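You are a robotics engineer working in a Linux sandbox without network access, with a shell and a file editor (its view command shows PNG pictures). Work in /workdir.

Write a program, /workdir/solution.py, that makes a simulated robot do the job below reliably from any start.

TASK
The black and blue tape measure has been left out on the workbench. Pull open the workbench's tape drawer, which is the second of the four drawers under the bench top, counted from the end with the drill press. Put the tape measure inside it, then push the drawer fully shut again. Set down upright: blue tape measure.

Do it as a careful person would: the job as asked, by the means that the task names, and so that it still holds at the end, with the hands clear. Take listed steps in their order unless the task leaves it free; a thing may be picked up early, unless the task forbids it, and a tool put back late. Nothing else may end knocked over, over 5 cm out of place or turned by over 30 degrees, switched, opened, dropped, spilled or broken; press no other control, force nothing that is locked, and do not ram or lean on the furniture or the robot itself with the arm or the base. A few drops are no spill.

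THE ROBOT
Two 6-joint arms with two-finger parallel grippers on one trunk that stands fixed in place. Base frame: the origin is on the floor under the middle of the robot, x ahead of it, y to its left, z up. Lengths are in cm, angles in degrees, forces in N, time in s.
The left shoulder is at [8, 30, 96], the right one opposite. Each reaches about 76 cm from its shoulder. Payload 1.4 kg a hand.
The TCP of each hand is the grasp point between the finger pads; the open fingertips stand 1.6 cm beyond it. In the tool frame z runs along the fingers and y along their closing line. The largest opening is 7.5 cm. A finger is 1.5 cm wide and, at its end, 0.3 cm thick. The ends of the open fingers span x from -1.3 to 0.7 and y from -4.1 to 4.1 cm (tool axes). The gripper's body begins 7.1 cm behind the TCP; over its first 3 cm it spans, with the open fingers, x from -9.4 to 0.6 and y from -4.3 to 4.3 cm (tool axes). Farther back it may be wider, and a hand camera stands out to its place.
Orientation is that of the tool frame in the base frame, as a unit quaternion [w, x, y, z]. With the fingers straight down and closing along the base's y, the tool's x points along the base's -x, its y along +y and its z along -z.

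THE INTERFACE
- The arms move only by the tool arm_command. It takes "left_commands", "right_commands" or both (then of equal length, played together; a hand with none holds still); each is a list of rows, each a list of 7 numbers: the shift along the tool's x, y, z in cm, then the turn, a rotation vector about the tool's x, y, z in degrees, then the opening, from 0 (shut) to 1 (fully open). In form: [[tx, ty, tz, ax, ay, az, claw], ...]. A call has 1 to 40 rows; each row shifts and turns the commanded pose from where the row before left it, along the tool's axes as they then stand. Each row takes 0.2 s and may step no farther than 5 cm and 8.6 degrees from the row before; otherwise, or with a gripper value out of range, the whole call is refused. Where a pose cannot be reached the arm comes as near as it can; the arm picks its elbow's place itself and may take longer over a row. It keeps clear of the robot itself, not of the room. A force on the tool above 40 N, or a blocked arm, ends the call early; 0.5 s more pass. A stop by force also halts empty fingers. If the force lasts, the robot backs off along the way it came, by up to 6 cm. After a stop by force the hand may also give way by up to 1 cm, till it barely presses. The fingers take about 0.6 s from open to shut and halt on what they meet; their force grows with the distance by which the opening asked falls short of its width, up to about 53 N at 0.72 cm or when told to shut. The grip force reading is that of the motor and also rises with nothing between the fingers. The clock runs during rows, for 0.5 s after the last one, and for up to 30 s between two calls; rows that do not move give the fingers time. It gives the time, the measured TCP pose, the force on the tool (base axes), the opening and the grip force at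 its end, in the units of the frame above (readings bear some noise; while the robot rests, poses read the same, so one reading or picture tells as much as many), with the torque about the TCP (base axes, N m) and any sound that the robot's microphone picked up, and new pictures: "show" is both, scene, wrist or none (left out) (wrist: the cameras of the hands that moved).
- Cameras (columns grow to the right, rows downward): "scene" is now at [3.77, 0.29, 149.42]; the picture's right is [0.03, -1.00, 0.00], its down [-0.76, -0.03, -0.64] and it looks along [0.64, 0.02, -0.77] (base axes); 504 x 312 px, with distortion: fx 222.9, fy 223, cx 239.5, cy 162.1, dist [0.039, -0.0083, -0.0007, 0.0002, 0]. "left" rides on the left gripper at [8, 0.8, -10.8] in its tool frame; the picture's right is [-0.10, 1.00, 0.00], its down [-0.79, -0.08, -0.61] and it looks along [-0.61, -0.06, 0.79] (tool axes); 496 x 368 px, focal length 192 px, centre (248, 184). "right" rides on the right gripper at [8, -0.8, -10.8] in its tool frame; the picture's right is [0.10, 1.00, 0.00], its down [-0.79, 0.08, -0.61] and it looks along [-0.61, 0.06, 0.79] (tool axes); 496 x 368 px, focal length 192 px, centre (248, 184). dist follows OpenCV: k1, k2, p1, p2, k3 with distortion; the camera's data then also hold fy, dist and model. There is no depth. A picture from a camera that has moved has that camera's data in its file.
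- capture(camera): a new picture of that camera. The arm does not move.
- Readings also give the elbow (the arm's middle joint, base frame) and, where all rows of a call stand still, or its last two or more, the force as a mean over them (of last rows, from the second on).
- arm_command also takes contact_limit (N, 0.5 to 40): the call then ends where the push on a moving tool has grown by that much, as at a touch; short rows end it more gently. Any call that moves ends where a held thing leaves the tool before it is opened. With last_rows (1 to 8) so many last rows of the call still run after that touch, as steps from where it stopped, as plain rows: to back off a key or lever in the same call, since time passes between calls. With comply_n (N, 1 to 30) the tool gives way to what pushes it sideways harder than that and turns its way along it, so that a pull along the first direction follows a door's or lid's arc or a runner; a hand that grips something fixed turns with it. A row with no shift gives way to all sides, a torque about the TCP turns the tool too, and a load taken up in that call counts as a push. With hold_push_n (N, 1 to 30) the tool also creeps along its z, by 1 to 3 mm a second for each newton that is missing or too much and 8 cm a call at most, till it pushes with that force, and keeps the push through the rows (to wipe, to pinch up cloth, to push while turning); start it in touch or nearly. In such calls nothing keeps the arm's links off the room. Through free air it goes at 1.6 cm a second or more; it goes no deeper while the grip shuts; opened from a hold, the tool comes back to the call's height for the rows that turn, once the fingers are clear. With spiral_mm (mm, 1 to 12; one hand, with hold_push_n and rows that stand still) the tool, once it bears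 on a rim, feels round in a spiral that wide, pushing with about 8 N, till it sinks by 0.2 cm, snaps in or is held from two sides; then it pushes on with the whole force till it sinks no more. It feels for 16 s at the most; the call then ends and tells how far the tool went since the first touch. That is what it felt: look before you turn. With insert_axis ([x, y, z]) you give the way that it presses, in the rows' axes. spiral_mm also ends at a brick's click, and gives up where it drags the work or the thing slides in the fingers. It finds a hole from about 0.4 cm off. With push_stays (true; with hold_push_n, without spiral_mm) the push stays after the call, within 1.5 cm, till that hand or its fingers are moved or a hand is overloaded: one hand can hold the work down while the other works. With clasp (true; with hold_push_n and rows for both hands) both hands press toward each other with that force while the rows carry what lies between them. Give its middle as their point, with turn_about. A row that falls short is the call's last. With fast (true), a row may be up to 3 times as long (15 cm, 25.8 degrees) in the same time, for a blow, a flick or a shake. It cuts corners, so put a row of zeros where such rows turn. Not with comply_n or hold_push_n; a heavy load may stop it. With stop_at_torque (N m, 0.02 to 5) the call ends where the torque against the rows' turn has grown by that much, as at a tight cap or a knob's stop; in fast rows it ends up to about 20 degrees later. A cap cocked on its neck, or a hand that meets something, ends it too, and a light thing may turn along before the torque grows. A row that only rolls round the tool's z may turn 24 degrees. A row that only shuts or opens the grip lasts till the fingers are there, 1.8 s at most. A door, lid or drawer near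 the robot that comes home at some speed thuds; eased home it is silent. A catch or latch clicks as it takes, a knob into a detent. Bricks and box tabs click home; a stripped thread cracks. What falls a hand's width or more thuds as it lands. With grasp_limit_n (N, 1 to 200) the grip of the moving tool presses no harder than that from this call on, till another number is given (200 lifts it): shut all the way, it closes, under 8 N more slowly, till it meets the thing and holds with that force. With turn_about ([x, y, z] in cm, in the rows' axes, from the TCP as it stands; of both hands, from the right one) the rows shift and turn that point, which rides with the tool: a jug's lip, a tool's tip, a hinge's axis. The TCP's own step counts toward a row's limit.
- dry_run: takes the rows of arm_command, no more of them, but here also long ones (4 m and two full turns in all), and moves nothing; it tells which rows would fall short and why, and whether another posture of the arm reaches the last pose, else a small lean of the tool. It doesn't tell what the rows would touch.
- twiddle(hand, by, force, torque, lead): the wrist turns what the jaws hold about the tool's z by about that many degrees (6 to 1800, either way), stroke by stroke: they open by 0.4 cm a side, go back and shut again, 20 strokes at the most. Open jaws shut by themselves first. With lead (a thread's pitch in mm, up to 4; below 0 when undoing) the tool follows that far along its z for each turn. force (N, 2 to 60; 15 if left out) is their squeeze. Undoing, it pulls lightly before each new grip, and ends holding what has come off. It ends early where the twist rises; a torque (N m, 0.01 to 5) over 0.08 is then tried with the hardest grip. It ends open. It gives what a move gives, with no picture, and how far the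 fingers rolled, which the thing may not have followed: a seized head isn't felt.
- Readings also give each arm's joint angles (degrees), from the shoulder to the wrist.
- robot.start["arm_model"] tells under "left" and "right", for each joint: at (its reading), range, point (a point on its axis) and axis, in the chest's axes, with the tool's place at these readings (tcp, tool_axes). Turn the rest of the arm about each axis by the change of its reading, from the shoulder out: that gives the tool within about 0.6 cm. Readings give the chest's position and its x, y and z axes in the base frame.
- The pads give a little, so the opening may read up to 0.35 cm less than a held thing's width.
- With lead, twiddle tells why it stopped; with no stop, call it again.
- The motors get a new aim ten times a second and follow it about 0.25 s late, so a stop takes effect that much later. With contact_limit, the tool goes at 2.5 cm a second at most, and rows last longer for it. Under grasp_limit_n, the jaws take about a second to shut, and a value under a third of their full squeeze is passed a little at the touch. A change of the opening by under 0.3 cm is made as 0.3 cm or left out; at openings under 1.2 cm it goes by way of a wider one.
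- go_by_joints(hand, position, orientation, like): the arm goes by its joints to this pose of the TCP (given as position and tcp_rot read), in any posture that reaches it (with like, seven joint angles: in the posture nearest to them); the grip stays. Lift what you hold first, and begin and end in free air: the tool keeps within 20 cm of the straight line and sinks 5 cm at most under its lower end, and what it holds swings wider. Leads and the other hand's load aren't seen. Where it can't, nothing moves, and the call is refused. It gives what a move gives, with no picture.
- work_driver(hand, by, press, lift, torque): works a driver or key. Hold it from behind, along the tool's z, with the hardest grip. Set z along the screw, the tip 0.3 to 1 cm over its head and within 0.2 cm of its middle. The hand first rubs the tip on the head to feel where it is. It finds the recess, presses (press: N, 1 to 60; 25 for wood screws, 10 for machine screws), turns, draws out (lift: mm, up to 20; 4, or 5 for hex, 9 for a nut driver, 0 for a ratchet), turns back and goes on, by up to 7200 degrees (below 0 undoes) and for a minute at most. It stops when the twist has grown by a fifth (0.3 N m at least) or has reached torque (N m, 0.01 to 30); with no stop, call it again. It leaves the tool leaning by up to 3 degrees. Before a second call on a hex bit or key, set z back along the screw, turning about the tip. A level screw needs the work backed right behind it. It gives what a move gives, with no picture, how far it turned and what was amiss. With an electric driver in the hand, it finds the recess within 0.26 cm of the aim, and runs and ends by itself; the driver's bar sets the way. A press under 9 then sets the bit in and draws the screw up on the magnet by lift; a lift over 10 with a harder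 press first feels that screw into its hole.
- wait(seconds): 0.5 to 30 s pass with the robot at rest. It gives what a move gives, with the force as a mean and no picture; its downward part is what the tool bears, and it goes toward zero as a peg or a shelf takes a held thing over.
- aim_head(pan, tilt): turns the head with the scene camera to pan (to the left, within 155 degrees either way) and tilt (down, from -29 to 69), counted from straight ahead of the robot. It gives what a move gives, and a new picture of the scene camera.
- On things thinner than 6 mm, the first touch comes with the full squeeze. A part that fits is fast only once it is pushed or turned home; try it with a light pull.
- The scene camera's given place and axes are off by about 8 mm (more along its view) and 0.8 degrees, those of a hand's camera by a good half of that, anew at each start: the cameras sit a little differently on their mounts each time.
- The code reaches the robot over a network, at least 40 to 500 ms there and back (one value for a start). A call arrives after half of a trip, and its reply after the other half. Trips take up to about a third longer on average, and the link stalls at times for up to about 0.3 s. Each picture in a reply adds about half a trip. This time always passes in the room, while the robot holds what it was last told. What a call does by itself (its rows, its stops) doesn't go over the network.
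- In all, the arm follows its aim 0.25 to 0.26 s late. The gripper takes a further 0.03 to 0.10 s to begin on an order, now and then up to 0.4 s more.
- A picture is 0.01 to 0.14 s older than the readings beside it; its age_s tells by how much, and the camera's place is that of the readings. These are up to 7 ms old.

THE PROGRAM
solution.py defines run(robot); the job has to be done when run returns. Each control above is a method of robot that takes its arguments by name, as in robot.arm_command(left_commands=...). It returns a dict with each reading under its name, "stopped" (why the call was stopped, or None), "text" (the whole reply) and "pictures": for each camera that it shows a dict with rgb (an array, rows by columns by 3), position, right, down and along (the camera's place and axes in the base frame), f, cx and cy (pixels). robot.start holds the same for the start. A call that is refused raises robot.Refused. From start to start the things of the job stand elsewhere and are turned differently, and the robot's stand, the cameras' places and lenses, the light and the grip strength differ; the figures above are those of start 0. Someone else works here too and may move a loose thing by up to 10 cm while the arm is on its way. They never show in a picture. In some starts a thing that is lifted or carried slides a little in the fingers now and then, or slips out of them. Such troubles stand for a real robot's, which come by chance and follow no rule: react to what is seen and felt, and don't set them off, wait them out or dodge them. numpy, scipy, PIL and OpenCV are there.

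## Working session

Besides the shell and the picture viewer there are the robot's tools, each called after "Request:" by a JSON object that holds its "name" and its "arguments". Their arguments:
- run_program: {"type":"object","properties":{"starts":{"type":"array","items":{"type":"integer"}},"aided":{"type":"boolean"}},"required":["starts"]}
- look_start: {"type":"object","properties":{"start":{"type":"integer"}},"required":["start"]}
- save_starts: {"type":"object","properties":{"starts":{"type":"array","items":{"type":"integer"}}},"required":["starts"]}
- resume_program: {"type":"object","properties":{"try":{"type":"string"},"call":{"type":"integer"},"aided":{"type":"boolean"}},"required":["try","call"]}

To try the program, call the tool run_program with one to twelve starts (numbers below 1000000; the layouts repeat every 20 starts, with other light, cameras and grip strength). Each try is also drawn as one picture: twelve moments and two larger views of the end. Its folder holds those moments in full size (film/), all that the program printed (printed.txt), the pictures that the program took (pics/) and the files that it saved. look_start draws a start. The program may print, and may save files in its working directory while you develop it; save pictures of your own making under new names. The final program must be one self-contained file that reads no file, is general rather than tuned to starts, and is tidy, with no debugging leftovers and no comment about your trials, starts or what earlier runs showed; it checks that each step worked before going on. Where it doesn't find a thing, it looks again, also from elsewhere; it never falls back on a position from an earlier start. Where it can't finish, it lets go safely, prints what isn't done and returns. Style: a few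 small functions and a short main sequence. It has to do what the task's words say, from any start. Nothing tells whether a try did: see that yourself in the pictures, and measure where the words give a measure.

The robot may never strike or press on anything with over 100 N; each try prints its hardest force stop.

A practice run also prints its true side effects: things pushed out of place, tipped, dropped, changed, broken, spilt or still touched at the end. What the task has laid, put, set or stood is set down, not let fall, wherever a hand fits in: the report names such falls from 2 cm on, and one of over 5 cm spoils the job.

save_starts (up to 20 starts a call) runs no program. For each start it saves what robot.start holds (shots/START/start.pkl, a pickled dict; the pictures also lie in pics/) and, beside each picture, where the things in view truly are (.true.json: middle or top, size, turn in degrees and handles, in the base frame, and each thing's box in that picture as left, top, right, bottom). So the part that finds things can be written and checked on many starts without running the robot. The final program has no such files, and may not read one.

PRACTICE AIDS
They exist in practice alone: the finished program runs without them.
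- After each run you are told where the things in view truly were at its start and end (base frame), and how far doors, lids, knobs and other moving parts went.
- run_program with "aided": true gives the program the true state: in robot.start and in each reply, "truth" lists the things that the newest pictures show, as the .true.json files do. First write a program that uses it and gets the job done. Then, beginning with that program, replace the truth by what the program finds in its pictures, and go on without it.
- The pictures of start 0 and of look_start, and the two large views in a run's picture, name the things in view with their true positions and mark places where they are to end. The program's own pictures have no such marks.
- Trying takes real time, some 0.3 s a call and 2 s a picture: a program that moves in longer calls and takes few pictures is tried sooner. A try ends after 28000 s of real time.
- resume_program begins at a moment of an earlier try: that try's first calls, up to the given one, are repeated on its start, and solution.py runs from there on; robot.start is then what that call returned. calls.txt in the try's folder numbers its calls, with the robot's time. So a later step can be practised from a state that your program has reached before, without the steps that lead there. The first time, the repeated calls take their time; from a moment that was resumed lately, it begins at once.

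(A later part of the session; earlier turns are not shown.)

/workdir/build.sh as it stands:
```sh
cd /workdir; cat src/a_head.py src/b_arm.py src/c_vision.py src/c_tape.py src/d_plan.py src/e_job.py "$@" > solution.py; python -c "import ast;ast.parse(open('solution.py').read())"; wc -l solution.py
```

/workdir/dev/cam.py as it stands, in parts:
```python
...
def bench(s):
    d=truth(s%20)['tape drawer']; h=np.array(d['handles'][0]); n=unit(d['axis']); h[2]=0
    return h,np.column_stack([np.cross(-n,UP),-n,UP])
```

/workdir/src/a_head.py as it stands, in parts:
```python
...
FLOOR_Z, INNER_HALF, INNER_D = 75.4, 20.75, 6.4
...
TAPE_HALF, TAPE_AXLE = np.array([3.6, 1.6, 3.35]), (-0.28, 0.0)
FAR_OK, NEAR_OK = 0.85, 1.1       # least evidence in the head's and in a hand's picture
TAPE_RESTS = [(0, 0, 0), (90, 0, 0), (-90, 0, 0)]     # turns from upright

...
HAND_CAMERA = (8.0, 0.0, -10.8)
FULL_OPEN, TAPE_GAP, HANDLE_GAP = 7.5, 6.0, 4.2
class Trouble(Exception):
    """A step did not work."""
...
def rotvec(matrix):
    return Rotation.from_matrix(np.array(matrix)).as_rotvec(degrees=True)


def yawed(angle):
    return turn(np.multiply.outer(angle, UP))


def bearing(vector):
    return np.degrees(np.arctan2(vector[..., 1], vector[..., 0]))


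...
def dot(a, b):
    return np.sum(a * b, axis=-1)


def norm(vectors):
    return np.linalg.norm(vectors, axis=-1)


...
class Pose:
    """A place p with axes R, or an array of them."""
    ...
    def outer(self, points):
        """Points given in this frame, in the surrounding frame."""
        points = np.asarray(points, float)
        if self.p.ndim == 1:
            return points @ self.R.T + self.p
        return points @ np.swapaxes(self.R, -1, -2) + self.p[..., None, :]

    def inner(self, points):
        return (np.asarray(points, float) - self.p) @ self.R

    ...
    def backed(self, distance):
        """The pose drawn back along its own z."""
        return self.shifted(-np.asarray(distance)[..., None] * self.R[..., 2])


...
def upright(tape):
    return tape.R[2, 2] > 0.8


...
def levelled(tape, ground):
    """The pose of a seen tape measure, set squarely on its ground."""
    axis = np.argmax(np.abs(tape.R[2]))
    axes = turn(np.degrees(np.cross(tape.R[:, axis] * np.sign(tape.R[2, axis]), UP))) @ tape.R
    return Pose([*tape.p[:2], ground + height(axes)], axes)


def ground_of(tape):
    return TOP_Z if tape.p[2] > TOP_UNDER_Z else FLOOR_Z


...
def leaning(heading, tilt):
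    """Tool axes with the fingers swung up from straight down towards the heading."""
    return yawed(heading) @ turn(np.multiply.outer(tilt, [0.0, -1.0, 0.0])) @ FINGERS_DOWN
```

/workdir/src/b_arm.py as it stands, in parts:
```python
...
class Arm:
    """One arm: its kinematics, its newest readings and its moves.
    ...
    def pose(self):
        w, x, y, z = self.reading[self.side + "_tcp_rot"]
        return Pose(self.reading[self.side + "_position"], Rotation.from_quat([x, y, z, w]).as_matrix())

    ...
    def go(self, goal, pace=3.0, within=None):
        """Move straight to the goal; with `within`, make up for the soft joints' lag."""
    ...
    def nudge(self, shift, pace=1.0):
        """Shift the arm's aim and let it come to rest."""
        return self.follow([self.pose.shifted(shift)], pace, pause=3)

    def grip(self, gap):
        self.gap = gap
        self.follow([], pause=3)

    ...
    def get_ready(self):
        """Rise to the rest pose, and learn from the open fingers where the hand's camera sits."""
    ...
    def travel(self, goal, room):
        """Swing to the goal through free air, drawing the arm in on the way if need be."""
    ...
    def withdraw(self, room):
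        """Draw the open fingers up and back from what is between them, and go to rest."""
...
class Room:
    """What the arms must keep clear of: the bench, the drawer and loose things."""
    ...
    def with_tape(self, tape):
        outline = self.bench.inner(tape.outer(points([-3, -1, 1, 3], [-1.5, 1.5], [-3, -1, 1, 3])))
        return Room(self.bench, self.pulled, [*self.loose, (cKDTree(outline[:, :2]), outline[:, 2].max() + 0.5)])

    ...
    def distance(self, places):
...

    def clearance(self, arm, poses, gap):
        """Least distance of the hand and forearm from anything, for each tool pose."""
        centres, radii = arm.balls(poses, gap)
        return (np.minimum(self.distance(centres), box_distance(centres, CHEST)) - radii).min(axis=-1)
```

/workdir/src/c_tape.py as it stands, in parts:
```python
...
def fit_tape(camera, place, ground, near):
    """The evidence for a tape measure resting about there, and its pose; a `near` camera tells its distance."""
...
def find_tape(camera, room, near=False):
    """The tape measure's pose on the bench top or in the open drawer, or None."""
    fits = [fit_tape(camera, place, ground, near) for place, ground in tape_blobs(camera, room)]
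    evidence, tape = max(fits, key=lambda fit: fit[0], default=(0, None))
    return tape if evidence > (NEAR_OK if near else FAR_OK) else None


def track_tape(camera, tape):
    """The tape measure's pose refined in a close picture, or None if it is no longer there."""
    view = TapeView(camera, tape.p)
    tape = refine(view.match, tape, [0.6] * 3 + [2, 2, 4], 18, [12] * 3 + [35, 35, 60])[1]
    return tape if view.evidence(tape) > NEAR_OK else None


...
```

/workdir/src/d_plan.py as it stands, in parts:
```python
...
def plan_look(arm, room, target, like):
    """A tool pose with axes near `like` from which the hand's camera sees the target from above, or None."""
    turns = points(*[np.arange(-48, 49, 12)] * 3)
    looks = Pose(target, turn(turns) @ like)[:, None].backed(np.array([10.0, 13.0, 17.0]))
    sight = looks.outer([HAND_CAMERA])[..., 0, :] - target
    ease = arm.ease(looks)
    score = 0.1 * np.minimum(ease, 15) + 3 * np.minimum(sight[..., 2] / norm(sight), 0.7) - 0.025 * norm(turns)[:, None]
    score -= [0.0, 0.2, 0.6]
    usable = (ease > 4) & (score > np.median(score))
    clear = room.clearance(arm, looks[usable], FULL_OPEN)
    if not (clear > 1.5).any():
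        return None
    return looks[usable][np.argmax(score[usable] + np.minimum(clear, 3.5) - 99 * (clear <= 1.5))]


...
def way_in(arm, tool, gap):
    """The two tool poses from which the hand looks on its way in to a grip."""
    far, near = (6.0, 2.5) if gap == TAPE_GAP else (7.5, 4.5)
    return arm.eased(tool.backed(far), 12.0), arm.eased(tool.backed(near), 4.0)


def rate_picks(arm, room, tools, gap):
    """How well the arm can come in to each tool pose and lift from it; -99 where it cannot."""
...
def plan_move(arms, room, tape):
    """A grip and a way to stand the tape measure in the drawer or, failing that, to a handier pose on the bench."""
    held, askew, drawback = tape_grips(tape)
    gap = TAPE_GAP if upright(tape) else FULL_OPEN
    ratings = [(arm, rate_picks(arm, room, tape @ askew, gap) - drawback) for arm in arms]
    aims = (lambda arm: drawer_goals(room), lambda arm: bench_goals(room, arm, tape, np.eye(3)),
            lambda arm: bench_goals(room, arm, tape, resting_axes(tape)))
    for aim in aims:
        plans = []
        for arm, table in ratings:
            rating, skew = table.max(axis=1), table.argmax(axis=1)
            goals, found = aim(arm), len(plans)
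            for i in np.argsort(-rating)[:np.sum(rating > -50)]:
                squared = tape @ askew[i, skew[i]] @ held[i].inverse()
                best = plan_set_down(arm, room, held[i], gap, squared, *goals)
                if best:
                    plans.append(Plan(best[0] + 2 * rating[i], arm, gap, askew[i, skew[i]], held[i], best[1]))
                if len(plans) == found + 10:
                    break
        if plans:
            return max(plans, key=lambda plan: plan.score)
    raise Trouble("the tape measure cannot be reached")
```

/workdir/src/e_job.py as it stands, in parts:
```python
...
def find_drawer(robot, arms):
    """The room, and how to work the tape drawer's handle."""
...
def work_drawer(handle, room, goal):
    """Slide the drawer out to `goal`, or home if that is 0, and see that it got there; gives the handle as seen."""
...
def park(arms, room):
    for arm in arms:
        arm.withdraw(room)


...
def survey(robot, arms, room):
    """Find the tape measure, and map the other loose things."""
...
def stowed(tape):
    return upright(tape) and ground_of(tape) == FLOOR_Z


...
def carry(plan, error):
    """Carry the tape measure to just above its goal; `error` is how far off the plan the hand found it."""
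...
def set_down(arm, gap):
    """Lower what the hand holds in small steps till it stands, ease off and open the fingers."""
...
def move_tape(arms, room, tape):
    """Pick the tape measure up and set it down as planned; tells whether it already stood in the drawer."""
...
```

```bash
cd /workdir && cat src/e_job.py; cat dev/trace.py dev/tip.py dev/base.py dev/hv.py
```

```text
# ---------------------------------------------------------------- the drawer

def head_view(robot, pan, tilt):
    return Camera(robot.aim_head(pan=float(pan), tilt=float(tilt))["pictures"]["scene"])


def bench_view(robot, room, aside=0.0):
    """A picture of the tape drawer and the bench top over it."""
    camera = head_view(robot, bearing(room.bench.p) + aside, 52.0)
    camera.pose = camera.pose.shifted(room.head_error)
    return camera


def see_handle(arm, room, hold, distances):
    """Look for the handle from these distances in turn, till its label shows; gives the hold on it."""
    arm.gap = HANDLE_GAP
    for distance in distances:
        look = hold.backed(distance) @ Pose([2.5, 0, 0], np.eye(3))
        if norm(look.p - arm.pose.p) > 12.0:
            arm.travel(look, room)
        arm.go(look, pace=2.0, within=1.0)
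        handle = find_handle(arm.look(), room)
        if handle is not None:
            return Pose(handle, hold.R)
    raise Trouble("the tape drawer's label does not show")


def find_drawer(robot, arms):
    """The room, and how to work the tape drawer's handle."""
    for pans, tilt in (((-50, 0, 50), 48), ((-80, -25, 25, 80), 40)):
        for guess in bench_guesses([head_view(robot, pan, tilt) for pan in pans])[:3]:
            camera = bench_view(robot, Room(guess))
            room = Room(refine(lambda benches: drawers_seen(camera, benches), guess, [1.2, 1.2, 0, 0, 0, 1], 16)[1])
            try:
                handle = plan_handle(arms, room)
                hold = see_handle(handle.arm, room, handle.hold, (12.0, 9.0, 15.0))
            except Trouble as trouble:
                print(f"{trouble}; looking further")
                park(arms, room)
                continue
            room.head_error = (hold.p - room.bench.p) * [1, 1, 0]
            room.bench = room.bench.shifted(room.head_error)
            return room, handle._replace(hold=hold)
    raise Trouble("the tape drawer was not found")


def take_handle(arm, room, hold):
    """Close the hand on the handle, which is expected at `hold`; gives where it was seen."""
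    for deeper in (0.2, 0.8, 0.0):
        hold = see_handle(arm, room, hold, (6.0, 5.0, BACK_OFF))
        arm.go(hold.backed(3.0), pace=1.5, within=0.4)
        arm.go(hold.backed(-deeper), pace=1.0, within=0.4)
        arm.grip(0.0)
        if 0.6 < arm.opening < 1.6:
            return hold
        leave_handle(arm)
    raise Trouble("the hand missed the handle")


def leave_handle(arm):
    arm.grip(HANDLE_GAP)
    arm.go(arm.pose.backed(BACK_OFF), pace=2.0)


def slide(handle, room, goal):
    """Move the held drawer till it stands out by `goal`, or gently on until it is home if that is 0."""
    arm, start = handle.arm, handle.arm.pose
    sense, distance = np.sign(goal - room.pulled), abs(goal - room.pulled)
    direction = -sense * room.bench.R[:, 1]
    sent = moved = drag = stalls = 0.0
    while not goal or moved < distance - 0.8:
        near = not goal and distance - moved < 2.0
        step = 0.5 if near else min(distance - moved - (0.0 if goal else 1.2), 7.0)
        aims = drawn(room, start, handle.lean, sense * np.array([sent, sent + step]))
        free = arm.follow(aims[1:], 1.2 if step > 3 else 0.4, start=aims[0], pause=3)
        gain, push = dot(arm.pose.p - start.p, direction) - moved, -dot(arm.force, direction)
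        moved, sent = moved + gain, sent + step if free else moved + gain
        if not near:
            drag = push
        elif gain < 0.2:
            stalls += 3 if push > drag + 4.0 else 1
        if not free or arm.opening < 0.5 or stalls >= 3 or sent - moved > 9.0 or moved > distance + 2.0:
            break
    arm.nudge(-0.6 * (sent - moved) * direction)
    room.pulled = max(room.pulled + sense * moved, 0.0)


def work_drawer(handle, room, goal):
    """Slide the drawer out to `goal`, or home if that is 0, and see that it got there; gives the handle as seen."""
    arm = handle.arm
    try:
        for _ in range(3):
            seen = take_handle(arm, room, drawn(room, handle.hold, handle.lean, room.pulled))
            if not room.pulled:
                handle = handle._replace(hold=seen)
            slide(handle, room, goal)
            leave_handle(arm)
            seen = see_handle(arm, room, drawn(room, handle.hold, handle.lean, room.pulled), (6.0, 5.0, BACK_OFF))
            room.pulled = max(dot(handle.hold.p - seen.p, room.bench.R[:, 1]), 0.0)
            if room.pulled > goal - 4.0 if goal else room.pulled < 0.8:
                return handle
    finally:
        arm.travel(arm.rest, room)
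    raise Trouble(f"the drawer stands {room.pulled:.0f} cm out and does not move on")


# ---------------------------------------------------------------- the tape measure

def park(arms, room):
    for arm in arms:
        arm.withdraw(room)


def search_with_hands(arms, room):
    """Look down on drawer and bench top from several places; the tape measure's pose, or None."""
    for place in room.bench.outer([(10, -8, 90), (10, 12, 97), (-10, -8, 90), (-15, 15, 97), (30, 15, 97)]):
        for arm in sorted(arms, key=lambda arm: norm(arm.base - place)):
            look = plan_look(arm, room, place, leaning(bearing(place - arm.base), 25.0))
            if look:
                arm.gap = FULL_OPEN
                arm.travel(look, room)
                tape = find_tape(arm.look(), room, near=True)
                arm.travel(arm.rest, room)
                if tape:
                    return levelled(tape, ground_of(tape))
                break
    return None


def survey(robot, arms, room):
    """Find the tape measure, and map the other loose things."""
    for aside in (0.0, -12.0, 12.0):
        camera = bench_view(robot, room, aside)
        tape = find_tape(camera, room)
        if tape:
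            break
    tape = tape or search_with_hands(arms, room)
    if not tape:
        raise Trouble("the tape measure is nowhere to be seen")
    room.loose = loose_things(camera, room, tape)
    return tape


def stowed(tape):
    return upright(tape) and ground_of(tape) == FLOOR_Z


def come_near(arms, room, tape):
    """Plan the move and look closely, anew till the two agree; gives the plan, the planned and the seen pose."""
    for _ in range(4):
        plan = plan_move(arms, room, tape)
        arm, around = plan.arm, room.with_tape(tape)
        look = plan_look(arm, around, tape.p, (tape @ plan.pick).R)
        if not look:
            raise Trouble("the hand cannot get a view of the tape measure")
        park([other for other in arms if other is not arm], around)
        arm.gap = plan.gap
        arm.travel(look, around)
        evidence, seen = fit_tape(arm.look(), tape.p, ground_of(tape), near=True)
        if evidence < NEAR_OK:
            raise Trouble("the tape measure is no longer where it was seen")
        if dot(seen.R[:, 0], tape.R[:, 0]) < 0:
            flip = Pose(np.zeros(3), yawed(180.0))
            tape, plan = tape @ flip, plan._replace(pick=flip @ plan.pick, grip=flip @ plan.grip)
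        same_place = norm((seen.p - tape.p)[:2]) < 3.2
        if stowed(seen) or same_place and norm(rotvec(tape.R.T @ seen.R)) < 18.0:
            return plan, tape, seen
        tape = levelled(Pose(tape.p if same_place else seen.p, seen.R), ground_of(tape))
    raise Trouble("the pictures do not agree on the tape measure's pose")


def take_tape(plan, tape):
    """Bring the fingers round the tape measure, looking again on the way, and shut them; gives its pose."""
    arm = plan.arm
    for stage in range(2):
        if not arm.go(way_in(arm, tape @ plan.pick, plan.gap)[stage], pace=2.0, within=0.3):
            raise Trouble("the hand met something on its way to the tape measure")
        before, tape = tape, track_tape(arm.look(), tape)
        if not tape or norm(tape.p - before.p) > 2.5:
            raise Trouble("the tape measure is no longer where it was seen")
    tool = tape @ plan.pick
    arm.go(way_in(arm, tool, plan.gap)[1], pace=1.0, within=0.2)
    arm.go(tool, pace=0.6)
    for aside in (0.0, 0.4, -0.8, 1.2, -1.6):
        print('left', tool.inner(arm.pose.p).round(2))
        if tool.inner(arm.pose.p)[2] > -0.8:
            break
        arm.nudge(tool.R @ [0, aside, 0.4], pace=0.3)
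    arm.grip(0.0)
    if not (2.8 < arm.opening < 3.7 if upright(tape) else 6.0 < arm.opening < 7.35):
        arm.grip(plan.gap)
        raise Trouble("the hand missed the tape measure")
    return tape


def carry(plan, error):
    """Carry the tape measure to just above its goal; `error` is how far off the plan the hand found it."""
    arm = plan.arm
    fading = np.clip(np.linspace(1.5, -0.5, len(plan.way.p)), 0, 1)
    way = plan.way.shifted(np.outer(fading, error * [1, 1, 0]) + (error[2] + 0.5) * UP)
    for poses, pace in ((way[:2], 1.0), (way[2:-2], 2.0), (way[-1:].shifted(3.2 * UP), 1.5)):
        arrived = arm.follow(poses, pace)
        if arm.opening < 2.0:
            raise Trouble("the tape measure slipped out of the fingers")
        if not arrived and not arm.go(poses[-1], pace=1.0):
            raise Trouble("the hand met something while it carried the tape measure")


def set_down(arm, gap):
    """Lower what the hand holds in small steps till it stands, ease off and open the fingers."""
    lag = stalls = 0.0
    while arm.gap == 0 and arm.opening > 2.0 and stalls < 2 and arm.pose.p[2] > FLOOR_Z:
        before = arm.pose.p[2]
        arm.nudge(-0.8 * UP, pace=0.4)
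        sunk = before - arm.pose.p[2]
        lag, stalls = (lag + 0.8 - sunk, stalls + 1) if sunk < 0.25 else (0.8 - sunk, 0)
    if stalls:
        arm.nudge(0.6 * lag * UP)
    if arm.gap != gap:
        arm.grip(gap)


def move_tape(arms, room, tape):
    """Pick the tape measure up and set it down as planned; tells whether it already stood in the drawer."""
    plan, tape, seen = come_near(arms, room, tape)
    if stowed(seen):
        return True
    seen = take_tape(plan, seen)
    try:
        carry(plan, seen.p - tape.p)
    finally:
        set_down(plan.arm, plan.gap)
    return False


def stow_tape(robot, arms, room):
    """Move the tape measure till it is seen standing in the drawer."""
    for _ in range(10):
        tape = survey(robot, arms, room)
        try:
            if stowed(tape) or move_tape(arms, room, tape):
                return
        except Trouble as trouble:
            print(f"{trouble}; looking again")
        finally:
            park(arms, room)
    raise Trouble("the tape measure could not be stood in the drawer")


# ---------------------------------------------------------------- the job

def run(robot):
    arms = [Arm(robot, side) for side in ("left", "right")]
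    undone = ["open the tape drawer", "stand the tape measure in it", "shut the drawer"]
    try:
        for arm in arms:
            arm.get_ready()
        room, handle = find_drawer(robot, arms)
        handle = work_drawer(handle, room, handle.pull)
        undone.pop(0)
        stow_tape(robot, arms, room)
        undone.pop(0)
        work_drawer(handle, room, 0.0)
        print("Done: the tape measure stands in the shut drawer.")
    except (Trouble, robot.Refused) as trouble:
        print(f"Stopped, because {trouble}. Not done: {', '.join(undone)}.")

# ---- development tracing
import pickle, time
LOG=[]; CALLS=[]; _T={}
def _v(x): return np.array2string(np.asarray(x),precision=1,suppress_small=True,separator=',').replace(' ','')
def _wrap(name,fmt):
    f=globals()[name]
    def g(*a,**k):
        r=f(*a,**k); m=fmt(r,*a,**k)
        if m: print(m)
        return r
    globals()[name]=g
def _d(T):
    if T is None: return 'None'
    k=np.argmax(np.abs(T.R[2])); return '%s %s%s y%.0f'%(_v(T.p),'+' if T.R[2,k]>0 else '-','xyz'[k],bearing(T.R[:,0]))
_look=Arm.look
class _Rb:
    def __init__(s,r): s.r=r
    def __getattr__(s,k): return getattr(s.r,k)
    def arm_command(s,**k):
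        r=s.r.arm_command(**k); side='left' if 'left_commands' in k else 'right'
        CALLS.append(dict(side=side,rows=k[side+'_commands'],by=[f.name for f in __import__('traceback').extract_stack()[-6:-1]],**{n:v for n,v in r.items() if n not in('pictures',)})); return r
    def capture(s,**k): _T['cap']=s.r.capture(**k); return _T['cap']
def _l(self):
    c=_look(self); r=_T['cap']; LOG.append(dict(tag='hand',cam=self.side,pic=r['pictures'][self.side],truth=r.get('truth'),tool=(self.pose.p.copy(),self.pose.R.copy()),gap=self.opening,mount=self.mount)); return c
Arm.look=_l
def head_view(robot,pan,tilt):
    r=robot.aim_head(pan=float(pan),tilt=float(tilt)); LOG.append(dict(tag='head',cam='scene',pic=r['pictures']['scene'],truth=r.get('truth'))); return Camera(r['pictures']['scene'])
_ev=TapeView.evidence
def _e(self,t): _T['e']=_ev(self,t); return _T['e']
TapeView.evidence=_e
def _note(T): LOG[-1]['est']=None if T is None else (T.p.copy(),T.R.copy())
_wrap('find_handle',lambda r,c,room:'H None' if r is None else None)
_wrap('survey',lambda r,robot,arms,room:(_T.update(room=room),_note(r),LOG[-1].update(room=(room.bench.p,room.bench.R,room.pulled,room.head_error,[(t.data,z) for t,z in room.loose])),'S '+_d(r)+' b'+_v(room.bench.inner(r.p)))[-1])
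_wrap('fit_tape',lambda r,c,place,ground,near:(_note(r[1]),'F %.2f '%r[0]+_d(r[1]))[-1] if near else None)
_wrap('track_tape',lambda r,c,t:(_note(r),'T %.2f '%_T['e']+('None' if r is None else _v(r.p-t.p)))[-1])
_wrap('plan_move',lambda p,arms,room,t:'P %s %.1f tilt%.0f goal %s b%s'%(p.arm.side,p.score,np.degrees(np.arccos(-(t@p.pick).R[2,2])),_d(p.way[-1]@p.grip.inverse()),_v(room.bench.inner((p.way[-1]@p.grip.inverse()).p))))
_wrap('slide',lambda r,h,room,goal:None)
_wrap('take_tape',lambda r,plan,t:'grip %.2f'%plan.arm.opening)
_wrap('set_down',lambda r,arm,gap:'down '+_v(arm.pose.p))
_run=run
def run(robot):
    try: _run(_Rb(robot))
    finally: pickle.dump(dict(log=LOG,calls=CALLS),open('log.pkl','wb'))

# ---- development harness: the first carry ends with the tape measure on its side
_carry=carry; _N=[0]
def carry(plan,error):
    _N[0]+=1
    if _N[0]>1: return _carry(plan,error)
    rng=np.random.default_rng(); arm=plan.arm; room=_T['room']; G=plan.way[-1]@plan.grip.inverse()
    top=rng.random()<0.25
    if top: arm.follow(plan.way[:2],1.0); G=arm.pose@plan.grip.inverse(); G=Pose([*G.p[:2],95.0+error[2]],G.R)
    else: _carry(plan,error); G=G.shifted([*rng.uniform(-1.5,1.5,2),2.0+error[2]])
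    O=[Pose(G.p,yawed(rng.uniform(-50,50))@G.R@turn([s*52,0,0]))@plan.grip for s in(-1,1)*30]
    O=[o for o in O if arm.ease(o)>5 and room.clearance(arm,o[None],6)[0]>1.2]
    if O: arm.go(O[0],pace=1.5,within=.8)
    arm.grip(7.5); arm.go(arm.pose.backed(4.0)); print('TIPPED',len(O))
_sv=survey
def survey(robot,arms,room):
    r=_sv(robot,arms,room); t=next((t for t in LOG[-1]['truth'] or [] if t['name']=='tape measure'),None)
    if t: print('  true',t['centre'],t['yaw'],t['tilt'])
    return r
exec(open('dev/env.py').read())
def truebench(L):
    for e in L:
        d=tr(e,'tape drawer')
        if d and 'handles' in d: h=np.array(d['handles'][0]); h[2]=0; return Pose(h,yawed(bearing(np.array(d['axis']))+90))
def desc(T):
    k=np.argmax(np.abs(T.R[2])); return '%s%s'%('+' if T.R[2,k]>0 else '-','xyz'[k])
class R0:
    def __init__(s,S): s.start=S
def setup(s,L):
    arms=[Arm(R0(startof(s)),k) for k in('left','right')]
    e=[e for e in L if e['tag']=='survey'][0]; B=truebench(L); c=Camera([e for e in L if e['tag']=='aim'][0]['pic'])
    Bs=refine(lambda B: drawers_seen(c,B), B, [1.2,1.2,0,0,0,1],16)[1]; room=Room(Bs,e['pulled']); c=Camera(e['pic'])
    T=find_tape(c,room); room.loose=loose_things(c,room,T); room.bench=B
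    return arms,room,B@Bs.inverse()@T
def tell(room,plan):
    G=plan.way[-1]@plan.grip.inverse(); 
    return '%s %.1f goal %s %s tilt %.0f'%(plan.arm.side[0],plan.score,room.bench.inner(G.p).round(),desc(G),np.degrees(np.arccos(-plan.way.R[-1,2,2])))
def show(c,rgb,T,n=128):
    V=TapeView(c,T.p,16,n); im=cv2.warpAffine(255*(rgb/255)**.7*(.6+.4*c.free[...,None]),np.column_stack([np.eye(2),-V.corner])*V.zoom,V.size)
    d=next(V.drawings(T[None])).sum(-1); im[(d!=np.roll(d,1,0))|(d!=np.roll(d,1,1))]=0,255,0; return im
def cam_of(e):
    c=Camera(e['pic'])
    if e['tag']=='hand': tool=Pose(*e['tool']); c.pose=c.pose.shifted(tool.R@e['mount']); c.hide(c.project(tool.outer(finger_outline(e['gap']))),2)
    return c
def old(): return list(logs('runs/009*'))+list(logs('runs/010*'))
exec(open('dev/base.py').read())
ims=[]
for r in sys.argv[1:]:
    r,*k=r.split(':'); E=[e for e in pickle.load(open(r+'/log.pkl','rb'))['log'] if e.get('est') is not None]
    for e in ([E[int(i)] for i in k[0].split(',')] if k else E):
        T=Pose(*e['est']); c=cam_of(e); f=-1 if e['tag']=='hand' else 1; V=TapeView(c,T.p,16,190)
        ims+=[show(c,e['pic']['rgb'],T,190)[::f,::f],np.dstack([V.colours[...,0]*127+128,V.colours[...,0]*60+60,V.colours[...,1]*127+128])[::f,::f]]
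sheet(ims,8)
```

```bash
cd /workdir && cp -r src src_v2 && python - <<'EOF'
import re
def sub(path, old, new):
    s=open(path).read(); assert s.count(old)==1,(path,old,s.count(old)); open(path,'w').write(s.replace(old,new))
A,B,C,D,E=['src/%s.py'%n for n in('a_head','b_arm','c_tape','d_plan','e_job')]
sub(A,"FAR_OK, NEAR_OK = 0.85, 1.1       # least evidence in the head's and in a hand's picture\n","TAPE_OK = 0.85                                        # least evidence in a picture\n")
sub(C,"(NEAR_OK if near else FAR_OK)","TAPE_OK")
sub(C,"> NEAR_OK","> TAPE_OK")
sub(B,'''    def clearance(self, arm, poses, gap):''','''    def open_view(self, tools, target):
        """How far the furniture keeps from the line of sight between the hand's camera and the target, up to 4."""
        line = target + np.linspace(0.25, 0.85, 5)[:, None] * (tools.outer([HAND_CAMERA]) - target)
        return Room(self.bench, self.pulled).distance(line).min(axis=-1).clip(None, 4.0)

    def clearance(self, arm, poses, gap):''')
sub(D,'''    score -= [0.0, 0.2, 0.6]
''','''    score += 1.5 * room.open_view(looks, target) - [0.0, 0.2, 0.6]
''')
sub(D,'''    ratings = [(arm, rate_picks(arm, room, tape @ askew, gap) - drawback) for arm in arms]
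''','''    view = room.open_view((tape @ askew).backed(5.0), tape.p) - 4.0
    ratings = [(arm, rate_picks(arm, room, tape @ askew, gap) + 0.7 * view - drawback) for arm in arms]
''')
s=open(E).read()
a=s.index('def search_with_hands'); b=s.index('def survey')
s=s[:a]+'''def look_down(arms, room, place):
    """A picture of the place from the nearest hand that can get one, or None."""
    for arm in sorted(arms, key=lambda arm: norm(arm.base - place)):
        look = plan_look(arm, room, place, leaning(bearing(place - arm.base), 25.0))
        if look:
            arm.gap = FULL_OPEN
            arm.travel(look, room)
            camera = arm.look()
            arm.withdraw(room)
            return camera
    return None


def search_with_hands(arms, room):
    """Look down on drawer and bench top from several places; the tape measure's pose, or None."""
    for place in room.bench.outer([(10, -8, 84), (10, 12, 97), (-10, -8, 84), (-15, 15, 97), (30, 15, 97)]):
        camera = look_down(arms, room, place)
        tape = camera and find_tape(camera, room, near=True)
        if tape:
            return levelled(tape, ground_of(tape))
    return None


'''+s[b:]
a=s.index('def come_near')
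s=s[:a]+'''def seen_closely(camera, tape):
    """The tape measure's pose in a hand's picture, and its likeliest pose in the room."""
    evidence, seen = fit_tape(camera, tape.p, ground_of(tape), near=True) if camera else (0.0, None)
    if evidence < TAPE_OK:
        raise Trouble("the hand does not see the tape measure where it was")
    same_place = norm((seen.p - tape.p)[:2]) < 3.2      # the soft arm does not know its own place better
    return seen, levelled(Pose(tape.p if same_place else seen.p, seen.R), ground_of(tape))


def come_near(arms, room, tape):
    """Plan the move and look closely, anew till the two agree; gives the plan, the planned and the seen pose."""
    for _ in range(4):
        plan = plan_move(arms, room, tape)
        arm, around = plan.arm, room.with_tape(tape)
        look = plan_look(arm, around, tape.p, (tape @ plan.pick).R)
        if not look:
            raise Trouble("the hand cannot get a view of the tape measure")
        park([other for other in arms if other is not arm], around)
        arm.gap = plan.gap
        arm.travel(look, around)
        seen, likely = seen_closely(arm.look(), tape)
        if dot(seen.R[:, 0], tape.R[:, 0]) < 0:
            flip = Pose(np.zeros(3), yawed(180.0))
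            tape, plan = tape @ flip, plan._replace(pick=flip @ plan.pick, grip=flip @ plan.grip)
        if norm(likely.p - tape.p) < 1.0 and norm(rotvec(tape.R.T @ seen.R)) < 18.0:
            return plan, tape, seen
        tape = likely
    raise Trouble("the pictures do not agree on the tape measure's pose")


def feel_in(arm, tool):
    """Bring the fingers to a tight grip; where a fingertip lands on the rim, move it to and fro till it slips past."""
    arm.go(tool, pace=0.6)
    for aside in (0.0, 0.4, -0.8, 1.2, -1.6):
        if tool.inner(arm.pose.p)[2] > -0.8:
            break
        arm.nudge(tool.R @ [0, aside, 0.4], pace=0.3)


def take_tape(plan, tape):
    """Bring the fingers round the tape measure, looking again on the way, and shut them; gives its pose."""
    arm = plan.arm
    for stage in range(2):
        if not arm.go(way_in(arm, tape @ plan.pick, plan.gap)[stage], pace=2.0, within=0.3):
            raise Trouble("the hand met something on its way to the tape measure")
        before, tape = tape, track_tape(arm.look(), tape)
        if not tape or norm(tape.p - before.p) > 2.5:
            raise Trouble("the tape measure is no longer where it was seen")
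    tool = tape @ plan.pick
    arm.go(way_in(arm, tool, plan.gap)[1], pace=1.0, within=0.2)
    if upright(tape):
        arm.go(tool, pace=0.6, within=0.6)
    else:
        feel_in(arm, tool)
    arm.grip(0.0)
    if not (2.8 < arm.opening < 3.7 if upright(tape) else 6.0 < arm.opening < 7.35):
        arm.grip(plan.gap)
        raise Trouble("the hand missed the tape measure")
    return tape


'''+s[s.index('def carry('):]
a=s.index('def move_tape')
s=s[:a]+'''def move_tape(arms, room, tape):
    """Pick the tape measure up and set it down as planned."""
    plan, tape, seen = come_near(arms, room, tape)
    seen = take_tape(plan, seen)
    try:
        carry(plan, seen.p - tape.p)
    finally:
        set_down(plan.arm, plan.gap)


def stow_tape(robot, arms, room):
    """Move the tape measure till it is seen standing in the drawer; gives its pose as last seen."""
    tape, in_order = survey(robot, arms, room), True
    for _ in range(10):
        try:
            if not upright(tape) or stowed(tape) and not in_order:
                tape = seen_closely(look_down(arms, room.with_tape(tape), tape.p), tape)[1]
            if stowed(tape):
                break
            move_tape(arms, room, tape)
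            in_order = True
        except Trouble as trouble:
            print(f"{trouble}; looking again")
            in_order = False
        park(arms, room)
        tape = survey(robot, arms, room)
    return tape


# ---------------------------------------------------------------- the job

def run(robot):
    arms = [Arm(robot, side) for side in ("left", "right")]
    undone = ["open the tape drawer", "put the tape measure in", "shut the drawer", "stand the tape measure upright"]
    try:
        for arm in arms:
            arm.get_ready()
        room, handle = find_drawer(robot, arms)
        handle = work_drawer(handle, room, handle.pull)
        undone.pop(0)
        tape = stow_tape(robot, arms, room)
        if ground_of(tape) != FLOOR_Z:
            raise Trouble("the tape measure is still on the bench top")
        undone.pop(0)
        if upright(tape):
            undone.pop()
        work_drawer(handle, room, 0.0)
        undone.pop(0)
    except (Trouble, robot.Refused) as trouble:
        print(f"Stopped, because {trouble}.")
    print(f"Not done: {', '.join(undone)}." if undone else "Done: the tape measure stands in the shut drawer.")
'''
open(E,'w').write(s)
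EOF
sh build.sh dev/trace.py; cat dev/env.py; cat dev/t23.py
```

```text
1249 solution.py
import sys,time; sys.path.insert(0,'dev')
from lg import *
import cam as dcam
exec(''.join(open('src/'+f).read() for f in __import__('os').environ.get('SRC','a_head.py b_arm.py c_vision.py c_tape.py d_plan.py').split()))
def startof(s): return pickle.load(open(f'shots/{s}/start.pkl','rb'))
def toolof(S,side):
    w,x,y,z=S[side+'_tcp_rot']; return Pose(S[side+'_position'],Rotation.from_quat([x,y,z,w]).as_matrix())
exec(open('dev/base.py').read())
rng=np.random.default_rng(int(sys.argv[1])); A={s:L for n,s,L in old()}
for s in map(int,sys.argv[3:]):
    arms,room,T0=setup(s,A[s])
    for k in range(int(sys.argv[2])):
        while 1:
            top=rng.random()<.3; u,d=(rng.uniform(2,21),rng.uniform(6,14)) if top else (rng.uniform(0,17),rng.uniform(-17,2))
            T=room.bench@Pose([u,d,(TOP_Z if top else FLOOR_Z)+1.6],yawed(rng.uniform(0,360))@turn([rng.choice([-90,90]),0,0]))
            if min(t.query([u,d])[0] for t,_ in room.loose)>3.8: break
        t0=time.time(); out=[]; head=bearing(room.bench.R.T@T.R[:,2])
        try:
            for it in range(4):
                plan=plan_move(arms,room,T); pick=T@plan.pick; look=plan_look(plan.arm,room.with_tape(T),T.p,pick.R)
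                T=plan.way[-1]@plan.grip.inverse(); out.append('%s%.0f>%s%s%s'%(plan.arm.side[0],np.degrees(np.arccos(-pick.R[2,2])),desc(T),'T' if T.p[2]>85 else 'D','' if look else '(nolook)'))
                if upright(T) and T.p[2]<85: break
        except Trouble as e: out.append('FAIL')
        print('%d(%.0f,%.0f,%.0f)'%(s,u,d,head),*out,'%.0fs'%(time.time()-t0),end=' | ')
    print()
```

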